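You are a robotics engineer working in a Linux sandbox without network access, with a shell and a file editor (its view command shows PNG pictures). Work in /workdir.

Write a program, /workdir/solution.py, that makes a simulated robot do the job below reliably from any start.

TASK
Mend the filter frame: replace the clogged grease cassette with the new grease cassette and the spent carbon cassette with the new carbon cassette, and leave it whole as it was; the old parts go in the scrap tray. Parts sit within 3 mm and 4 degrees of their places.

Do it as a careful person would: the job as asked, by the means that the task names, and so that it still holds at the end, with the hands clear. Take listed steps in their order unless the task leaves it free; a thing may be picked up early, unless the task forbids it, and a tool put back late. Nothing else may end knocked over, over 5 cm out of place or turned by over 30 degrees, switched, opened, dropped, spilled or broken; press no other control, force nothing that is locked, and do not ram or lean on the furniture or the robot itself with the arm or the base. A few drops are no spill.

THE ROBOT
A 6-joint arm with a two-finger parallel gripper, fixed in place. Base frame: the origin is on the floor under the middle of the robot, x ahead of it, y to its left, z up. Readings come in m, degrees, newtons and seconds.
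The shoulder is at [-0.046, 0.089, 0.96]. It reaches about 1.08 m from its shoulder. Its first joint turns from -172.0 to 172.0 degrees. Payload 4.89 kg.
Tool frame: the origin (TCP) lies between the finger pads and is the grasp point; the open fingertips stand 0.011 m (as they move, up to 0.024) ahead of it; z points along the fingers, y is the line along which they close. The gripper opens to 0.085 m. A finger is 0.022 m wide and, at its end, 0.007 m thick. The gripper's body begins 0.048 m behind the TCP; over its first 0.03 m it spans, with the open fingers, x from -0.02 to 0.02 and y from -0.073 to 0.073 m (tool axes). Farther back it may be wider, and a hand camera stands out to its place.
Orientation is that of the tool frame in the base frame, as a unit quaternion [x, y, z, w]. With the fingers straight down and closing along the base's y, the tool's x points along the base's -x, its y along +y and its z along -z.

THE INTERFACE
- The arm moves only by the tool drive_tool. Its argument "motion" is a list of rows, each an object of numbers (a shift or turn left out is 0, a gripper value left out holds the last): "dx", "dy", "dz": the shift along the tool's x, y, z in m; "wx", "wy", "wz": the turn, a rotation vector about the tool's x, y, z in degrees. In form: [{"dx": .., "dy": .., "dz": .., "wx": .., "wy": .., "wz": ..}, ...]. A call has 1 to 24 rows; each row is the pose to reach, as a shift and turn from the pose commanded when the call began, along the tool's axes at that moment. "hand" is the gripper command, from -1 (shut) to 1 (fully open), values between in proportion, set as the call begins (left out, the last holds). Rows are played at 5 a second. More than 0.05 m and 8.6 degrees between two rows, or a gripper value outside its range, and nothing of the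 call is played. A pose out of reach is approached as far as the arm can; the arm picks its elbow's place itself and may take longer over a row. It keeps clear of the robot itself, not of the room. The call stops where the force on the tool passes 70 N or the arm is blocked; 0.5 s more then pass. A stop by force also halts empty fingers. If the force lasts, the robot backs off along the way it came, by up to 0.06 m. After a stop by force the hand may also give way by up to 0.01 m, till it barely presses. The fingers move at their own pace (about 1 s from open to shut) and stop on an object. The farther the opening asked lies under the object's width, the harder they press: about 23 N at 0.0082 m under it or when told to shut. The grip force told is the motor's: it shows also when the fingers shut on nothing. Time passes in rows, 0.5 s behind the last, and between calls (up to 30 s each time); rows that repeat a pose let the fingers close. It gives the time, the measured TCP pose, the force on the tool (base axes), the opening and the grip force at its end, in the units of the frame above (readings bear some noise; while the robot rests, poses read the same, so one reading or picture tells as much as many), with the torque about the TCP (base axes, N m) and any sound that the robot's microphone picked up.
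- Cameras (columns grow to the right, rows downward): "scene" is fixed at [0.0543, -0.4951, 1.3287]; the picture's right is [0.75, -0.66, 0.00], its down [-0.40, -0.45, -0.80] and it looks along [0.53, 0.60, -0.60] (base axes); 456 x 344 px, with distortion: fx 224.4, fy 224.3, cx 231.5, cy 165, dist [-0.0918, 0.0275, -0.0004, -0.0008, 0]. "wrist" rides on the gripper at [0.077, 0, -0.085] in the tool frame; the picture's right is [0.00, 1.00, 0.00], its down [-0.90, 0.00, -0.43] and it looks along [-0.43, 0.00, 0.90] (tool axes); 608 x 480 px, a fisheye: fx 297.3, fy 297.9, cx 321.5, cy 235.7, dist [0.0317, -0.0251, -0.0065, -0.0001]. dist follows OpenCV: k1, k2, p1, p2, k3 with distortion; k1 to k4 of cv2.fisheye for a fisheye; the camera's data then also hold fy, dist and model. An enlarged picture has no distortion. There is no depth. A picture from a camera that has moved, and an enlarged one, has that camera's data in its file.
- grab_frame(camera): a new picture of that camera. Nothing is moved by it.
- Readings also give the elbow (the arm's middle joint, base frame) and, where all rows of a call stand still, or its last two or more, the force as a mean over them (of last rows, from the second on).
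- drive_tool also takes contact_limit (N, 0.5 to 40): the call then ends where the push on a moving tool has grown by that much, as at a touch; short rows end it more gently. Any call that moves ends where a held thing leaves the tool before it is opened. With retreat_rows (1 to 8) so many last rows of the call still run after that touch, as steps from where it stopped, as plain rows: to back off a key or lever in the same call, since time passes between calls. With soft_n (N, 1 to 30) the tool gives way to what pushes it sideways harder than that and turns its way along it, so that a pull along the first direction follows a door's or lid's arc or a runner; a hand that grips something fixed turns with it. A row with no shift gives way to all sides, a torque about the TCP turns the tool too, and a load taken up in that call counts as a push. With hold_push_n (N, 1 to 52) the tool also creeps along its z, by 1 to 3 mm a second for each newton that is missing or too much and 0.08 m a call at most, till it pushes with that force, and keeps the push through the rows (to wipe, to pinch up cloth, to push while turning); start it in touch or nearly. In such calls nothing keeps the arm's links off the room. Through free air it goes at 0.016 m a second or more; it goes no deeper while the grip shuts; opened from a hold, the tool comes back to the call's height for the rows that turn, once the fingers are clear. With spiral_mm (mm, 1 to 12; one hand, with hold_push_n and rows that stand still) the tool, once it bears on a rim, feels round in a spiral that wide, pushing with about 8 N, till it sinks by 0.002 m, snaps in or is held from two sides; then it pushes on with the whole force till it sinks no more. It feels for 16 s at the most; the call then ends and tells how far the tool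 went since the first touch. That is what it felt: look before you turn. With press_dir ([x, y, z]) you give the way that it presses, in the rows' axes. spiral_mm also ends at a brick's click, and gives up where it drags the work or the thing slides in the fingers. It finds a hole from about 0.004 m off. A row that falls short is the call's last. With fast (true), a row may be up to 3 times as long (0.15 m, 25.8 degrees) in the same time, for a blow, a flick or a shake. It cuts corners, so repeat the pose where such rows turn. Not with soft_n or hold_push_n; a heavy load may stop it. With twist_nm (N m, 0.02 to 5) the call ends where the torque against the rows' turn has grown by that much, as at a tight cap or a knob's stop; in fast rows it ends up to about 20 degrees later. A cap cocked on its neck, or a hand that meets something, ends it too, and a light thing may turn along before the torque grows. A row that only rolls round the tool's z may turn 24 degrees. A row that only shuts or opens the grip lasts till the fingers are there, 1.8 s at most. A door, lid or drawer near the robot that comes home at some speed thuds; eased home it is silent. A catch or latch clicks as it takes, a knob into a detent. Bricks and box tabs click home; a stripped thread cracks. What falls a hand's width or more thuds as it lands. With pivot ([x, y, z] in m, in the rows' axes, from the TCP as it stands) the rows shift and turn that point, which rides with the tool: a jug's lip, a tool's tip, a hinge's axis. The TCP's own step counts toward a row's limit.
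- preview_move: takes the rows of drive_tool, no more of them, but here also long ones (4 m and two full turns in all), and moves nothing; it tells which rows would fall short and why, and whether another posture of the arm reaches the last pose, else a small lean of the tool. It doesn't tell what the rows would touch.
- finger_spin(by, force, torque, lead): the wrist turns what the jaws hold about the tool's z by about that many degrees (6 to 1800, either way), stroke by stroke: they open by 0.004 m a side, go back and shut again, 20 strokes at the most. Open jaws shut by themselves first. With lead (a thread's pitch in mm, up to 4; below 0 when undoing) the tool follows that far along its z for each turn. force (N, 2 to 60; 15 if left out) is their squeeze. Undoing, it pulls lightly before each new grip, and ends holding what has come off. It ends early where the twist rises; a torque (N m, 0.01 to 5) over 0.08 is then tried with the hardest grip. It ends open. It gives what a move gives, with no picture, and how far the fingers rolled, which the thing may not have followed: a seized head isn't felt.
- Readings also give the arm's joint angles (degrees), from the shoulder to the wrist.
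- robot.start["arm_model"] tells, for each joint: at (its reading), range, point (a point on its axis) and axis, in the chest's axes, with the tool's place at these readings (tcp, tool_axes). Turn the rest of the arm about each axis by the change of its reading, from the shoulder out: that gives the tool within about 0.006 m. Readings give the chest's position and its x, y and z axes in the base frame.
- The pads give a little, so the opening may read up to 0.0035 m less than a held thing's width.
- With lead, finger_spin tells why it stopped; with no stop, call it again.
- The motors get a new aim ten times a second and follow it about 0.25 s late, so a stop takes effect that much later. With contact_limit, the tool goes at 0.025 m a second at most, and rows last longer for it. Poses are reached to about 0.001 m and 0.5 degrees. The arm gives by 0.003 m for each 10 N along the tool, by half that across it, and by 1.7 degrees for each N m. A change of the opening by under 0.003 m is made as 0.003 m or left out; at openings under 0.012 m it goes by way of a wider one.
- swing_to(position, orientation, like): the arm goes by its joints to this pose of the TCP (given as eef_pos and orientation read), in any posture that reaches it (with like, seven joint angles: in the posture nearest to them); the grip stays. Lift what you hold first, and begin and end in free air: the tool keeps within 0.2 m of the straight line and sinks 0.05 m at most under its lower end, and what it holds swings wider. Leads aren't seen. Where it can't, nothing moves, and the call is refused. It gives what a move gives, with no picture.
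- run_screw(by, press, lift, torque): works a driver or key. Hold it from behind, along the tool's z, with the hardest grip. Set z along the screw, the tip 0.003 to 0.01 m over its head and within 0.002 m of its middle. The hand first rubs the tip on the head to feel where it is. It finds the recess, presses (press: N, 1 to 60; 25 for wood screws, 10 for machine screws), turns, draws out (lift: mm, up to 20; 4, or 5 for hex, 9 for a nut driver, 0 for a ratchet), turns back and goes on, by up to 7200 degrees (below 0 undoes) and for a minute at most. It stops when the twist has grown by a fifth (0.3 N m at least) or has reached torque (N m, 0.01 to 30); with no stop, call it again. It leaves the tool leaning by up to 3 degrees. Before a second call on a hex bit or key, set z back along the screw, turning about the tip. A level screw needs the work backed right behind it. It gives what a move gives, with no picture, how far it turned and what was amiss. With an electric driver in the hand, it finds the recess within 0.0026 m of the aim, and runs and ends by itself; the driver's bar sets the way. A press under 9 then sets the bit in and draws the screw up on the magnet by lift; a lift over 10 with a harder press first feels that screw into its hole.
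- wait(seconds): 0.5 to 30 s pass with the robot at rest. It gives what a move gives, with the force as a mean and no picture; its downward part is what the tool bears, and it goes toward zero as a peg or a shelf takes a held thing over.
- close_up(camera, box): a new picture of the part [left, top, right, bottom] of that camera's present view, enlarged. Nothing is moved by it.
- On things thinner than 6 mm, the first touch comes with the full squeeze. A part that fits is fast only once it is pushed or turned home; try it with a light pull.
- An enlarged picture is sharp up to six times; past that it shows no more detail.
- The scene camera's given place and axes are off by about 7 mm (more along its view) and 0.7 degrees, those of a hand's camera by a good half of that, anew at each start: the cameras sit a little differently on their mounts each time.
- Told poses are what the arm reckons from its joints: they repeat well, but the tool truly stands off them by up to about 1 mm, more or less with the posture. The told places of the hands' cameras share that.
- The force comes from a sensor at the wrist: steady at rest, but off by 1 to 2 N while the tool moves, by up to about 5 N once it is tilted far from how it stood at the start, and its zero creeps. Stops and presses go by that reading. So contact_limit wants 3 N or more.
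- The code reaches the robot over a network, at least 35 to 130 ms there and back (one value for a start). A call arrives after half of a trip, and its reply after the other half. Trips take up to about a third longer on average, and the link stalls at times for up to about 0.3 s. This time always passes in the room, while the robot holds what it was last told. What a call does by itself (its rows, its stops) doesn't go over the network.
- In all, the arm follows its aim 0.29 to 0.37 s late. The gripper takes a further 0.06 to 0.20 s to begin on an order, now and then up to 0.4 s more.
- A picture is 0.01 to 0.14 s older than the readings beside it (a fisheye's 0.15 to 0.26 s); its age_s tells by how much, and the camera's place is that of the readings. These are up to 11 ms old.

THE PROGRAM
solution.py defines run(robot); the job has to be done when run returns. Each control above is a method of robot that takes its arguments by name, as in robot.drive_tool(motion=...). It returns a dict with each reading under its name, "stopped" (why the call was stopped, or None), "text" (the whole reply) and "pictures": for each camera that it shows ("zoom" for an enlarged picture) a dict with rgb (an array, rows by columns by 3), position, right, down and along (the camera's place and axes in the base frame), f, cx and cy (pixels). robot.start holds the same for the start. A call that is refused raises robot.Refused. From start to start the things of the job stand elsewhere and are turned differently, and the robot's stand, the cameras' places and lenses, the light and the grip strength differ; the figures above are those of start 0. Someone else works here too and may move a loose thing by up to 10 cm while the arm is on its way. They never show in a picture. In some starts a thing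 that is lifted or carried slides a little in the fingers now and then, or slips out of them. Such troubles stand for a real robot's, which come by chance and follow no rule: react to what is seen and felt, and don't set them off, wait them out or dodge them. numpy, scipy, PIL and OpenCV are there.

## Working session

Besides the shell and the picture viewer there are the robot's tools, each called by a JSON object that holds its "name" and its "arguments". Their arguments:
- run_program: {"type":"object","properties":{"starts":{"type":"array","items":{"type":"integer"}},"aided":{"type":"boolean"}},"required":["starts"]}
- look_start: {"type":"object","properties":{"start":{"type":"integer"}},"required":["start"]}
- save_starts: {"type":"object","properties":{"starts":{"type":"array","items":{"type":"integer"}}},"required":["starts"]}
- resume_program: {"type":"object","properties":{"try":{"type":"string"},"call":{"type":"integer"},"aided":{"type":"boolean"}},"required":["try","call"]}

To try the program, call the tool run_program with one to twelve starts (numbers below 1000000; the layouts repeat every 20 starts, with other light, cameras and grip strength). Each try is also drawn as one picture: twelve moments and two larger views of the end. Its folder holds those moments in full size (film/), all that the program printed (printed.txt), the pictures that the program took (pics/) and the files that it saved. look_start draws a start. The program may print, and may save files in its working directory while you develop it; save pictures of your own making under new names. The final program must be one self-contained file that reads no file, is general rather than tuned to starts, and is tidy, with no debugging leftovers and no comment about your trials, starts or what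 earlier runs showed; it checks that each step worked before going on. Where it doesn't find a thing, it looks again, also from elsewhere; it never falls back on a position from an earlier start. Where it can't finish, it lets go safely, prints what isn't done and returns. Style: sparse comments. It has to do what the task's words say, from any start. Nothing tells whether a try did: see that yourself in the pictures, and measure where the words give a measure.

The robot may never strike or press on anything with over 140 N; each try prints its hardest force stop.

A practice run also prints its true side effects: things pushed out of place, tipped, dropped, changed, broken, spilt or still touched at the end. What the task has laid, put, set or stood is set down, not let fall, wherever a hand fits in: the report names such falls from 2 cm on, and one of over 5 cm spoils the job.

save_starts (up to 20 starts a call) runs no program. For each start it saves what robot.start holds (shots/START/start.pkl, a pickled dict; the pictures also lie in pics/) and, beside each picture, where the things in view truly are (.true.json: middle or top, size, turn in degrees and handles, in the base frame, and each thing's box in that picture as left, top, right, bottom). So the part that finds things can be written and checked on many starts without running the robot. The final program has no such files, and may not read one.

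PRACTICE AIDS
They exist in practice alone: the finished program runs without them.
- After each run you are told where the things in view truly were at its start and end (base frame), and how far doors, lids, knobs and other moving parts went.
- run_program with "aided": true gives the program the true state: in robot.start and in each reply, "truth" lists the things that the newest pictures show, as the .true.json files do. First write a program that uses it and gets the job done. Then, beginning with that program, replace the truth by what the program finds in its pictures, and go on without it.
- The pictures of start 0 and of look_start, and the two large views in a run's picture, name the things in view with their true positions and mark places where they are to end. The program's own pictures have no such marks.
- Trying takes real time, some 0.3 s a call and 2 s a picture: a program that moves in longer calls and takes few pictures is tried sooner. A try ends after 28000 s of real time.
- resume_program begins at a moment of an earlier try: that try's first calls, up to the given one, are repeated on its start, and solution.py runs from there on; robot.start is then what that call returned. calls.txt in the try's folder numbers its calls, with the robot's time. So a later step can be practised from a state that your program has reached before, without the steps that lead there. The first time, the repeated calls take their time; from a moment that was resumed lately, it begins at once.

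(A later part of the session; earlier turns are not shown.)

```bash
cd /workdir/dev; ls -la; wc -l *.py; cat build.sh; cat arm.py
```

```text
total 328
drwxr-xr-x 2 agent agent  4096 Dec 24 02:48 .
drwxr-xr-x 7 agent agent  4096 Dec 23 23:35 ..
-rw-r--r-- 1 agent agent  3698 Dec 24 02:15 arm.py
-rw-r--r-- 1 agent agent  3368 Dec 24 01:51 arm_v1.py
-rw-r--r-- 1 agent agent  3243 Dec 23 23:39 base.py
-rwxr-xr-x 1 agent agent   238 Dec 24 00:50 build.sh
-rw-r--r-- 1 agent agent   440 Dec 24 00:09 cal17.pkl
-rw-r--r-- 1 agent agent  1684 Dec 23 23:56 cam.py
-rw-r--r-- 1 agent agent 17942 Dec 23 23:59 dots.pkl
-rw-r--r-- 1 agent agent   985 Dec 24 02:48 drop.py
-rw-r--r-- 1 agent agent   622 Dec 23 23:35 e1.py
-rw-r--r-- 1 agent agent  1157 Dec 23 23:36 e2.py
-rw-r--r-- 1 agent agent  1067 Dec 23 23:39 e3.py
-rw-r--r-- 1 agent agent  3080 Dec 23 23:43 e4.py
-rw-r--r-- 1 agent agent 24206 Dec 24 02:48 job.py
-rw-r--r-- 1 agent agent 20465 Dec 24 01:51 job_v1.py
-rw-r--r-- 1 agent agent 23634 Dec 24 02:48 job_v2.py
-rw-r--r-- 1 agent agent  4132 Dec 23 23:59 learn.py
-rw-r--r-- 1 agent agent  3575 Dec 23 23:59 learned.pkl
-rw-r--r-- 1 agent agent   596 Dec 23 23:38 mos.py
-rw-r--r-- 1 agent agent 49683 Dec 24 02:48 prog.py
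-rw-r--r-- 1 agent agent  1338 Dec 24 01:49 rep.py
-rw-r--r-- 1 agent agent   387 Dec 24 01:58 resume.py
-rwxr-xr-x 1 agent agent    78 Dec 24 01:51 run.sh
-rw-r--r-- 1 agent agent  1222 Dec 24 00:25 s1.py
-rw-r--r-- 1 agent agent   563 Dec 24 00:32 s2.py
-rw-r--r-- 1 agent agent   736 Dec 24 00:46 s3.py
-rw-r--r-- 1 agent agent  1260 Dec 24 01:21 s4.py
-rw-r--r-- 1 agent agent  3809 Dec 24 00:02 shapes_p.py
-rw-r--r-- 1 agent agent  5769 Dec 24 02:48 spy.py
-rw-r--r-- 1 agent agent  1367 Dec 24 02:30 summ.py
-rw-r--r-- 1 agent agent   487 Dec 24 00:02 t1.py
-rw-r--r-- 1 agent agent  1850 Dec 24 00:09 t2.py
-rw-r--r-- 1 agent agent   217 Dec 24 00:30 t3.py
-rw-r--r-- 1 agent agent  1285 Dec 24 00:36 t4.py
-rw-r--r-- 1 agent agent   426 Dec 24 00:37 t5.py
-rw-r--r-- 1 agent agent   814 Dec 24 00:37 t6.py
-rw-r--r-- 1 agent agent  1205 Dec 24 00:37 t7.py
-rw-r--r-- 1 agent agent  1046 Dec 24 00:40 t8.py
-rw-r--r-- 1 agent agent  1320 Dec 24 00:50 t9.py
-rw-r--r-- 1 agent agent  1767 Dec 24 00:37 tools.py
-rw-r--r-- 1 agent agent 21779 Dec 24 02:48 vision.py
-rw-r--r-- 1 agent agent  9486 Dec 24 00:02 vision_old.py
    94 arm.py
    85 arm_v1.py
    82 base.py
    34 cam.py
    22 drop.py
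    20 e1.py
    27 e2.py
    35 e3.py
    79 e4.py
   502 job.py
   428 job_v1.py
   495 job_v2.py
    66 learn.py
    13 mos.py
  1064 prog.py
    26 rep.py
     5 resume.py
    25 s1.py
    12 s2.py
    12 s3.py
    23 s4.py
    67 shapes_p.py
   117 spy.py
    23 summ.py
    10 t1.py
    33 t2.py
     5 t3.py
    29 t4.py
    10 t5.py
    13 t6.py
    21 t7.py
    17 t8.py
    26 t9.py
    31 tools.py
   468 vision.py
   225 vision_old.py
  4244 total
#!/bin/bash
cd /workdir/dev
cat vision.py arm.py job.py > prog.py
if [ "$1" = final ]; then cp prog.py ../solution.py; else cat prog.py spy.py $@ > ../solution.py; fi
python3 -c "import ast;ast.parse(open('/workdir/solution.py').read())"


# ---------------------------------------------------------------- the arm

SHUT, AJAR, OPEN = -1.0, -0.2, 1.0
PLAY = spread(0.55, 0.55, 0.55, 0.26, 0.26, 0.26)


class Unfinished(Exception):
    """The job can't go on."""


class Setback(Exception):
    """A step failed, and the part has to be fetched anew."""


def downward(p, yaw=0.0, lean=0.0):
    return pose(p, yaw, 180 + lean)


def raised(T, dz):
    return pose(dz * EZ) @ T


def line(A, B, step, pivot=np.zeros(3)):
    """Tool poses from A to B that take the pivot straight there and never wind the wrist past its back."""
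    a, b = yaw_of(A), yaw_of(B)
    p, q = apply(A, pivot), apply(B, pivot)
    first, last = pose(yaw=-a) @ A, pose(yaw=-b) @ B
    tip = np.r_[0, 0, 0, untwist(last @ inv(first))[3:]]
    turn = np.hypot(b - a, np.degrees(np.linalg.norm(tip)))
    n = int(max((np.linalg.norm(q - p) + np.radians(turn) * max(0.05, np.linalg.norm(pivot))) / step, turn / 7.5)) + 1
    poses = []
    for s in np.arange(1, n + 1) / n:
        T = pose(yaw=a + s * (b - a)) @ twist(s * tip) @ first
        T[:3, 3] = p + s * (q - p) - T[:3, :3] @ pivot
        poses.append(T)
    return poses


class Arm:
    """Keeps the measured pose of the tool and the aim from which the next rows count."""

    def __init__(self, robot):
        self.robot, self.mount, self.gripping, self.heard = robot, np.eye(4), False, ''
        self.note(robot.start)
        self.aim = self.pose

    def note(self, reply):
        self.pose = pose(reply['eef_pos'])
        self.pose[:3, :3] = Rotation.from_quat(reply['orientation']).as_matrix()
        self.width, self.force, self.stopped = reply['width'], np.array(reply['force']), reply['stopped']
        self.heard += str(reply.get('heard', ''))

    def rows(self, poses):
        steps = [untwist(inv(self.aim) @ T) / spread(1e3, 1e3, 1e3, 1, 1, 1) for T in poses]
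        return [dict(zip(('dx', 'dy', 'dz', 'wx', 'wy', 'wz'), step.tolist())) for step in steps]

    def reaches(self, goal):
        poses = line(self.aim, goal, 1.0)[::-4][::-1]
        return 'fall short' not in self.robot.preview_move(motion=self.rows(poses))['text']

    def play(self, poses, **options):
        """Plays the poses as rows. Returns False if a touch stopped them."""
        for chunk in np.array_split(poses, (len(poses) + 23) // 24):
            self.note(self.robot.drive_tool(motion=self.rows(chunk), **options))
            self.aim = self.pose if self.stopped or np.linalg.norm(self.pose[:3, 3] - chunk[-1, :3, 3]) > 0.02 else chunk[-1]
            if self.gripping and (self.width < 0.005 or 'left the tool' in str(self.stopped)):
                raise Setback('slipped out of the fingers')
            if self.stopped:
                return False
        if np.linalg.norm(self.force) < 5:
            miss = untwist(inv(self.aim) @ self.pose)
            self.aim = self.aim @ twist(miss - miss.clip(-PLAY, PLAY))
        return True

    def move(self, *goals, step=0.04, pivot=np.zeros(3), **options):
        """Goes from goal to goal, pausing at each."""
        poses = []
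        for A, B in zip((self.aim, *goals), goals):
            if not poses or not np.allclose(A, B):
                poses += line(A, B, step, pivot) + [B] * 2
        return self.play(poses, **options)

    def grip(self, hand):
        self.gripping = False
        self.note(self.robot.drive_tool(motion=self.rows([self.aim]), hand=hand))
        self.gripping = hand == SHUT

    def snapped(self):
        return self.heard.rfind('snap') > self.heard.rfind('pop')

    def look(self):
        return View(self.robot.grab_frame(camera='wrist')['pictures']['wrist'], self.pose, self.width, self.mount)
```

```bash
cd /workdir/dev; cat job.py
```

```text
# ---------------------------------------------------------------- what lies where

NEAR = spread(4, 4, 3, 0.5, 0.5, 1.5)
SEATED = spread(1.5, 1.5, 1.5, 0.4, 0.4, 0.5)
ASKEW = spread(5, 5, 6, 5, 5, 2.5)
IN_HAND = spread(3, 0.7, 5, 1, 4, 1)
CLEAR_FIT, FAINT_FIT = 0.43, 0.25
CELL, BOARD = 3 * MM, 12 * MM
STANDS = [(0.1, 0.2, 0.05, 0), (0.1, 0.28, 0.1, 35), (0.14, 0.45, 0.06, 0)]  # back, up, aside, yaw


class Thing:
    """A modelled thing and where it is believed to be. It moves with its host: the frame, the tray or the arm."""

    def __init__(self, name, shape, symmetric):
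        self.name, self.shape, self.symmetric = name, shape, symmetric
        self.host = self.local = None

    @property
    def pose(self):
        return self.local if self.host is None else self.host.pose @ self.local

    def place(self, T, host=None):
        if self.symmetric and not isinstance(host, Arm) and abs(yaw_of(T)) > 90:
            T = T @ pose(yaw=180)
        self.host, self.local = host, T if host is None else inv(host.pose) @ T


class Part(Thing):
    """Seat in the frame and handle on the part are in mm; depth is how far walls or clips stand over the seat."""

    def __init__(self, name, shape, symmetric, seat, handle, turns, depth, lead=(0, 0)):
        super().__init__(name, shape, symmetric)
        self.seat, self.depth, self.lead = pose(np.array(seat) * MM), depth * MM, np.r_[lead, 0]
        self.grips = [pose(np.array(handle) * MM, turn) @ downward(np.array([lean / 4, 0, abs(lean) / 10]) * MM, 0, lean)
                      for lean in (0, 20, -20) for turn in turns]

    def way_in(self):
        """Poses in the frame that dip the leading corner in, ease it up to its walls and only then lower the rest."""
        corner = self.shape.corners[0] * self.lead
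        tipped = pose(corner, 0, 1.7 * self.lead[0], -1.7 * self.lead[1]) @ pose(-corner)
        inside, aside = max(self.depth - 3 * MM, 0.5 * MM) * EZ, 0.8 * MM * self.lead
        steps = [pose((self.depth + 4.5 * MM) * EZ - aside) @ tipped]
        if self.lead.any():
            steps += [pose(inside - aside) @ tipped, pose(inside + aside) @ tipped, pose(inside + aside), pose(inside)]
        return [self.seat @ T for T in steps]


def grease(name, *looks):
    return Part(name, grease_shape(*looks), False, (0, 0, 4), (-70, 0, 43), (-90, 90), 17, (-1, 1))


def carbon(name, *looks):
    return Part(name, carbon_shape(*looks), True, (10.5, 0, 9), (0, 0, 37), (0,), 11, (1, 1))


def grid(name, side):
    return Part(name, grid_shape(), True, (10.5, 65 * side, 17), (0, 0, 29), (0,), 3.5, (1, -side))


def retainer(name, side):
    return Part(name, retainer_shape(), True, (0, 65 * side, 21.5), (0, 0, 44.5), (-90, 90), 8)


class Bench:
    """The things of the job, kept up to date from pictures."""

    def __init__(self):
        self.frame = Thing('filter frame', frame_shape(), False)
        self.tray = Thing('scrap tray', tray_shape(), True)
        self.old_grease = grease('clogged grease cassette', 'yellow', YELLOW, RED)
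        self.new_grease = grease('new grease cassette', 'white', BRIGHT, DARK)
        self.old_carbon = carbon('spent carbon cassette', 'grey', ANY, 0.7)
        self.new_carbon = carbon('new carbon cassette', 'black', BLACK, 0.1)
        self.grids = [grid('right grid', -1), grid('left grid', 1)]
        self.retainers = [retainer('right retainer', -1), retainer('left retainer', 1)]
        for part in (self.old_grease, self.old_carbon, *self.grids, *self.retainers):
            part.host, part.local = self.frame, part.seat
        self.things = [self.frame, self.tray, self.old_grease, self.new_grease, self.old_carbon, self.new_carbon,
                       *self.grids, *self.retainers]
        self.top = 0.75
        self.table, self.free, self.clutter = None, None, np.zeros((0, 3))

    def known(self, but=None):
        return [t for t in self.things if t is not but and t.local is not None and (t.host is None or t.host.pose is not None)]

    def bodies(self, but=None):
        return [(t.shape, t.pose) for t in self.known(but)]

    def match(self, views, thing, T, sigma):
        """Fits the thing, with what it carries, near a pose. The quality is nil for a wrong colour or for its twin."""
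        others = [(t.shape, t.pose) for t in self.known(thing) if t.host is not thing]
        bodies = others + [(t.shape, T @ t.local) for t in self.things if t.host is thing]
        T, quality = fit(views, thing.shape, T, bodies, sigma)
        twin = any(shape.colour == thing.shape.colour != 'white' and np.linalg.norm(U[:3, 3] - T[:3, 3]) < 0.02
                   for shape, U in others)
        return T, quality * (not twin and min(colour_share(view, thing.shape, T, bodies) for view in views) >= 0.6)

    def track(self, view, thing, sigma, least):
        T, quality = self.match([view], thing, thing.pose, sigma)
        if quality >= least:
            thing.place(T, thing.host)
        return quality >= least

    def track_held(self, view, part):
        for sigma in (IN_HAND, 2.5 * IN_HAND):
            T, quality = fit([view], part.shape, part.pose, self.bodies(part), sigma, view.tool)
            if quality >= FAINT_FIT:
                part.place(T, part.host)
                return True
        return False

    def sight(self, view, thing, least=CLEAR_FIT):
        """Whether the thing is where it is believed to be. Seated parts go by the frame, as does a frame that is hidden."""
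        if thing is not self.frame and not self.seated(thing):
            return self.track(view, thing, NEAR, least)
        outline = Contour(view, self.frame.shape, self.frame.pose, self.bodies(self.frame), 1)
        return outline.weight[outline.crosswise].sum() < 40 or self.track(view, self.frame, SEATED, least)

    def search(self, views, thing, centre, radius):
        """Seeks the thing round a point, lying flat or askew on the bench, the table beside it or other things."""
        others = [(t.shape, t.pose) for t in self.known(thing) if t.host is not thing]
        part = isinstance(thing, Part)
        best, best_score = None, 0.0
        for k, dz in enumerate((0, -12, 10, 20, 5, 30, 40, -24) if part else (0, -12, 12)):
            guesses = sweep(views[k % 2], thing.shape, (*centre, self.top + dz * MM), radius, others, count=4)
            if part and k == 0:
                guesses.append(self.frame.pose @ thing.seat)
            for T, flip, sigma in product(guesses, (0,) if thing.symmetric else (0, 180), (NEAR, ASKEW) if part else (NEAR,)):
                T, quality = self.match(views, thing, T @ pose(yaw=flip), sigma)
                if sigma is ASKEW and 0.2 < quality:
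                    T, quality = self.match(views, thing, T, sigma)
                score = quality - 0.08 * (sigma is ASKEW)
                if score > best_score + 0.02 and quality >= CLEAR_FIT - 0.05:
                    best, best_score = T, score
            if best_score > CLEAR_FIT + 0.12:
                break
        if best is not None:
            thing.place(best)
            if part and self.in_seat(thing, best):
                thing.host, thing.local = self.frame, thing.seat
        return best is not None

    def map_table(self, views, centre):
        """Notes the largest bare stretch of table round a point, and takes whatever juts into it for tall."""
        xs, ys = (c + np.arange(-0.4, 0.4, CELL) for c in centre)
        z = self.top - BOARD
        bare = cv2.morphologyEx(bare_table(views, xs, ys, z).astype(np.uint8), cv2.MORPH_OPEN, np.ones((25, 25)))
        labels = cv2.connectedComponents(bare)[1]
        self.free = bare * (labels == np.bincount(labels.ravel(), bare.ravel()).argmax())
        self.table = np.stack(np.broadcast_arrays(xs[:, None], ys[None], z), -1)
        if self.free.any():
            hull = cv2.fillConvexPoly(np.zeros_like(bare), cv2.convexHull(cv2.findNonZero(self.free)), 1)
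            self.clutter = self.table[cv2.erode(hull, np.ones((21, 21))) > self.free][::7] + 0.1 * EZ

    def free_spot(self, part, near):
        """The pose on bare table nearest to a point that leaves room round the part, or None."""
        free = self.free.copy()
        for other in self.known(part):
            free[covered(self.table, other.pose, other.shape.corners[0])] = 0
        size = 2 * ((part.shape.corners[0, :2] + 0.022) / CELL).astype(int) + 1
        spots = self.table[cv2.erode(free, np.ones(size), borderValue=0) > 0]
        spots = spots[np.abs(np.hypot(spots[:, 0], spots[:, 1]) - 0.65) < 0.25]
        return pose(spots[np.linalg.norm(spots - near, axis=1).argmin()]) if len(spots) else None

    def seated(self, thing):
        return thing.host is self.frame and thing.local is thing.seat

    def in_seat(self, part, T, leeway=None):
        """Whether no corner of the part at this pose is beside its seat, or as high as the seat's edge."""
        T = inv(self.frame.pose @ part.seat) @ T
        if part.symmetric and abs(yaw_of(T)) > 90:
            T = T @ pose(yaw=180)
        off = apply(T, part.shape.corners) - part.shape.corners
        return np.abs(off).max() < 0.02 and np.abs(off[:, :2]).max() < 5 * MM and off[:, 2].max() < (leeway or 0.75 * part.depth)

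    def rides_up(self, view, part):
        """Whether the part is clearly seen to rest on an edge of its seat; once it is in, the walls blur its outline."""
        self.sight(view, self.frame)
        T, quality = self.match([view], part, part.pose, ASKEW)
        if quality >= CLEAR_FIT and not self.in_seat(part, T):
            part.place(T, part.host)
            return True
        return False

    def in_tray(self, part):
        corners = apply(inv(self.tray.pose) @ part.pose, part.shape.corners)
        return (np.abs(corners[:, :2]) < self.tray.shape.corners[0, :2] + 2 * MM).all() and corners[:, 2].max() < 0.036


def covered(points, T, half):
    """Which points lie over or under the rectangle about the pose."""
    local = apply(inv(pose(T[:3, 3], yaw_of(T))), points)
    return (np.abs(local[..., 0]) < half[0]) & (np.abs(local[..., 1]) < half[1])


# ---------------------------------------------------------------- the job

class Job:
    def __init__(self, robot):
        self.arm, self.bench = Arm(robot), Bench()
        self.frame, self.tray = self.bench.frame, self.bench.tray
        self.held = self.origin = None

    def travel(self, goal, **options):
        """Goes to the goal, or as far above it as it takes to pass over everything known."""
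        start = self.arm.aim
        if self.held:
            local, corners = self.held.local, self.held.shape.corners
            half = corners[0, :2] + 0.008
        else:
            local, corners, half = pose(0.03 * EZ), np.zeros((1, 3)), (0.1, 0.08)
        pivot = local[:3, 3]
        solid = np.vstack([self.bench.clutter] + [apply(T, shape.points) for shape, T in self.bench.bodies(self.held)])
        height = 0.0
        for T in [start] + line(start, goal, 0.015, pivot):
            hang = apply(T, pivot)[2] - apply(T @ local, corners)[:, 2].min()
            height = max(height, solid[covered(solid, T @ local, half), 2].max(initial=self.bench.top + 0.028) + 0.022 + hang)
        ends = [raised(T, max(0.0, height - apply(T, pivot)[2])) for T in (start, goal)]
        if not self.arm.move(*ends, pivot=pivot, **options):
            raise Setback('met something on the way')

    def carry(self, goal):
        self.travel(goal @ inv(self.held.local))

    def look(self):
        view = self.arm.look()
        if self.held and not self.bench.track_held(view, self.held):
            raise Setback("isn't seen in the fingers")
        return view

    def outlook(self, place, back, up, aside=0.0, yaw=0.0):
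        eye = np.array([place[0] - back, place[1]])
        eye *= np.clip(np.linalg.norm(eye), 0.42, 0.76) / np.linalg.norm(eye)
        return downward((eye[0], eye[1] + aside, self.bench.top + up), yaw)

    def hunt(self, things, places, stands=STANDS):
        """Looks at the places from one pair of outlooks after another until all the things are found."""
        for (back, up, aside, yaw), place in product(stands, places):
            views = []
            for side in (-1, 1):
                self.travel(self.outlook(place, back, up, side * aside, -side * yaw), hand=OPEN)
                views.append(self.look())
            things = [t for t in things if not self.bench.search(views, t, place, up)]
            if not things:
                return
        raise Unfinished("can't find the " + ' or the '.join(t.name for t in things))

    def approach(self, thing, viewpoint, **options):
        """Goes to a viewpoint that depends on where the thing is, until the picture from there agrees."""
        goal, least = viewpoint(), CLEAR_FIT
        for _ in range(5):
            self.travel(goal, **options)
            if self.bench.sight(self.look(), thing, least):
                last, goal = goal, viewpoint()
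                if (np.abs(untwist(inv(last) @ goal)) < spread(12, 12, 12, 5, 5, 5)).all():
                    return
            elif self.held:
                raise Setback(f'is not over the {thing.name}')
            else:
                self.hunt([self.frame if self.bench.seated(thing) else thing], [thing.pose[:2, 3]])
                goal, least = viewpoint(), FAINT_FIT
        raise Unfinished(f"can't get a steady view of the {thing.name}")

    def survey(self):
        """Finds the frame, and uses it to learn how the camera sits on its mount."""
        bench, frame = self.bench, self.frame
        self.hunt([frame], [(0.7, 0.25), (0.7, -0.15), (0.6, 0.6)], STANDS[::-1])
        views = []
        for yaw, lean, back, up in ((0, 20, 0.01, 0.14), (80, 0, 0.03, 0.14), (0, -20, 0.08, 0.13), (-80, 0, 0.03, 0.14)):
            level = pose(frame.pose[:3, 3], yaw_of(frame.pose) + yaw)
            self.travel(level @ downward((-back, 0, up), 0, lean), hand=OPEN)
            views.append(self.look())
            if not bench.track(views[-1], frame, spread(5, 5, 7, 0.6, 0.6, 1), CLEAR_FIT):
                raise Setback('is no longer where it was seen')
        for sigma in (spread(4, 4, 6, 0.6, 0.6, 1), spread(1, 1, 1, 0.3, 0.3, 0.3)):
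            frame.place(calibrate(views, [bench.match([view], frame, frame.pose, sigma)[0] for view in views]))
        bench.top = frame.pose[2, 3]

    def find_loose(self):
        x, y = self.frame.pose[:2, 3]
        self.hunt([self.tray, self.bench.new_grease, self.bench.new_carbon], [(x, y), (x, y + 0.3), (x, y - 0.3)], STANDS[::-1])

    def find_parking(self):
        """Maps the table beyond the bench's end, on the side away from the tray."""
        y = self.frame.pose[1, 3] + 0.62 * np.sign(self.frame.pose[1, 3] - self.tray.pose[1, 3])
        for xs, up in (((0.42, 0.52), 0.4), ((0.5, 0.58), 0.3)):
            views = []
            for x in xs:
                self.travel(downward((x, y, self.bench.top + up), 0, 8), hand=OPEN)
                views.append(self.look())
            self.bench.map_table(views, (0.58, y))
            if self.bench.free.sum() * CELL ** 2 > 0.13:
                return
        raise Unfinished("can't find room to lay the grids and retainers")

    def best_grip(self, part, goal):
        """The straightest grip that the arm can reach both where the part lies and where it is to go."""
        for grip in part.grips:
            tools = [raised(T @ grip, 0.085) for T in (part.pose, goal)]
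            if all(abs(yaw_of(T)) < 110 and self.arm.reaches(T) for T in tools):
                return grip
        raise Unfinished(f'the {part.name} is out of reach')

    def fetch(self, part, goal):
        arm = self.arm
        grip = None

        def hover():
            nonlocal grip
            grip = self.best_grip(part, goal)
            return raised(part.pose @ grip, 0.085)

        self.approach(part, hover, hand=AJAR)
        grasp = part.pose @ grip
        clipped = part in self.bench.retainers and self.bench.in_seat(part, part.pose, 0.015)
        if not (arm.move(raised(grasp, 0.045)) and arm.move(grasp, step=0.006, contact_limit=6)):
            early = arm.pose[2, 3] - grasp[2, 3]
            if early > 9 * MM:
                raise Setback('was touched before the fingers were round its handle')
            grasp = raised(grasp, early + 2 * MM)
            arm.move(grasp)
        unloaded = arm.force[2]
        arm.grip(SHUT)
        if not 0.007 < arm.width < 0.016:
            raise Setback("wasn't caught by its handle")
        self.held, self.origin = part, part.pose
        part.place(part.pose, arm)
        for stroke in (16, 18, 22, 26):
            if clipped:  # a slow pull would lift the light frame along; a short tug leaves it behind
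                arm.play([raised(grasp, -4 * MM)] * 4 + [raised(grasp, stroke * MM)] * 3)
            else:
                arm.move(raised(grasp, stroke * MM), step=0.004)
            if arm.force[2] > unloaded - 6:
                return arm.move(raised(grasp, 0.035), step=0.008)
            arm.move(grasp, step=0.003)
        raise Setback("won't come free")

    def ease(self):
        for _ in range(6):
            if self.arm.force[2] > 4:
                self.arm.move(raised(self.arm.aim, 0.25 * MM * self.arm.force[2]))

    def release(self, host=None):
        arm, part = self.arm, self.held
        self.ease()
        part.place(part.pose, host)
        self.held = None
        arm.grip(AJAR)
        arm.move(raised(arm.aim, 0.03), raised(arm.aim, 0.085), step=0.015)

    def lower(self, goal):
        """Lowers the held part until it rests. Returns whether that is at the goal."""
        tool = goal @ inv(self.held.local)
        if self.arm.move(raised(tool, 0.018), step=0.008, contact_limit=5):
            self.arm.move(raised(tool, -0.02), step=0.003, contact_limit=4)
        return bool(self.arm.stopped) and self.held.pose[2, 3] < goal[2, 3] + 0.014

    def corner(self, part, far):
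        """Where the way between the seat and a far place bends: beside the frame, and still over the bench."""
        v = np.clip(apply(inv(self.frame.pose), far[:3, 3])[1], -0.5, 0.5)
        seat = self.frame.pose @ part.seat
        return pose((seat[0, 3], self.frame.pose[1, 3] + v, seat[2, 3]), yaw_of(seat))

    def set_down(self, goal):
        """Carries the held part to the goal and lowers it. Returns whether it rests there."""
        self.carry(goal)
        self.look()
        return self.lower(goal)

    def park(self, part):
        near = self.corner(part, pose(self.bench.table.mean((0, 1))))
        spot = self.bench.free_spot(part, near[:3, 3])
        if spot is None:
            raise Unfinished(f'there is no room to lay the {part.name}')
        self.fetch(part, spot)
        self.carry(near)
        if not self.set_down(spot):
            self.bench.free[covered(self.bench.table, spot, part.shape.corners[0] / 2)] = 0
            raise Setback("didn't come to rest on the table")
        self.release()

    def scrap(self, part, x):
        tray = self.tray
        self.approach(tray, lambda: self.outlook(tray.pose[:2, 3], 0.14, 0.3), hand=OPEN)
        slot = tray.pose @ pose((x * MM, 8 * MM * np.sign(self.frame.pose[1, 3] - tray.pose[1, 3]), 4 * MM))
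        self.fetch(part, slot)
        if not self.set_down(slot):
            raise Setback("didn't come to rest on the tray's floor")
        self.release(tray)
        self.approach(part, lambda: self.arm.aim)
        if not self.bench.in_tray(part):
            raise Setback("doesn't lie in the tray")

    def insert(self, part, push):
        """Brings the held part into its seat and presses it down. Returns whether it got to the bottom."""
        arm, frame, way = self.arm, self.frame, part.way_in()

        def tool(T):
            return frame.pose @ T @ inv(part.local)

        self.approach(frame, lambda: tool(way[0]))
        arm.heard = ''
        if arm.move(tool(way[0]), step=0.006, contact_limit=5) and arm.move(*map(tool, way), step=0.002, contact_limit=8):
            arm.move(tool(raised(part.seat, -(3 + 0.4 * push) * MM)), step=0.002, contact_limit=push)
        return self.bench.in_seat(part, part.pose, 3 * MM)

    def is_fast(self):
        """Whether the held retainer was heard to snap in, or else resists a light pull."""
        arm = self.arm
        if arm.snapped():
            return True
        self.ease()
        rest, force = arm.aim, arm.force[2]
        arm.move(raised(rest, 4 * MM), step=0.001)
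        resists = arm.force[2] < min(force, 0) - 3.5
        arm.move(rest)
        return resists

    def lay_in(self, part):
        self.bring(part)
        for _ in range(4):
            if self.insert(part, 8) and not self.bench.rides_up(self.arm.look(), part):
                self.release(self.frame)
                if self.bench.rides_up(self.look(), part):
                    raise Setback("doesn't sit in its seat")
                part.local = part.seat
                return
            self.arm.move(raised(self.arm.aim, 0.025), step=0.005)
        raise Setback("won't go into its seat")

    def clip_in(self, part):
        self.bring(part)
        for push in (24, 28, 32, 36):
            self.insert(part, push)
            if self.is_fast():
                self.release(self.frame)
                part.local = part.seat
                if 'pop' in self.arm.heard and not self.arm.snapped():
                    raise Setback('sprang out of its clips')
                return
            self.arm.move(raised(self.arm.aim, 0.025), step=0.005)
        raise Setback("won't snap into its clips")

    def bring(self, part):
        frame = self.frame
        grip = self.best_grip(part, frame.pose @ part.seat)
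        self.approach(frame, lambda: raised(frame.pose @ part.seat @ grip, 0.1), hand=AJAR)
        self.fetch(part, frame.pose @ part.seat)
        self.carry(self.corner(part, part.pose))

    def let_go(self):
        """Puts whatever is still in the fingers back where it lay, and lifts the open hand clear."""
        arm, part = self.arm, self.held
        if part and arm.width > 0.005:
            with suppress(Setback):
                if np.linalg.norm(part.pose[:2, 3] - self.origin[:2, 3]) > 5 * MM:
                    self.carry(self.origin)
                arm.move(raised(arm.aim, self.origin[2, 3] - 0.03 - part.pose[2, 3]), step=0.004, contact_limit=4)
                self.ease()
        if part:
            part.place(part.pose)
        self.held = None
        arm.grip(AJAR)
        arm.move(raised(arm.aim, max(0.0, self.bench.top + 0.18 - arm.aim[2, 3])), step=0.015)

    def persist(self, thing, step, *args):
        for _ in range(8):
            try:
                return step(*args)
            except Setback as setback:
                trouble = f'the {thing.name} {setback}'
                print(trouble)
                self.let_go()
                if isinstance(thing, Part):
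                    self.hunt([thing], [thing.pose[:2, 3]])
        raise Unfinished(trouble)

    def steps(self):
        bench = self.bench
        return ([('find the', self.frame, self.survey), ('find the new cassettes and the', self.tray, self.find_loose),
                 ('find room beside the', self.frame, self.find_parking)] +
                [('take off the', part, self.park, part) for part in bench.retainers + bench.grids] +
                [('scrap the', bench.old_carbon, self.scrap, bench.old_carbon, -104),
                 ('scrap the', bench.old_grease, self.scrap, bench.old_grease, 59)] +
                [('lay in the', part, self.lay_in, part) for part in [bench.new_grease, bench.new_carbon] + bench.grids[::-1]] +
                [('clip in the', part, self.clip_in, part) for part in bench.retainers[::-1]])


def run(robot):
    job = Job(robot)
    steps = job.steps()
    try:
        while steps:
            job.persist(*steps[0][1:])
            steps.pop(0)
        print('The filter frame is mended.')
    except (Unfinished, robot.Refused) as reason:
        print(f'Stopped: {reason}. Not done: ' + ', '.join(f'{verb} {thing.name}' for verb, thing, *_ in steps))
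    job.let_go()
```

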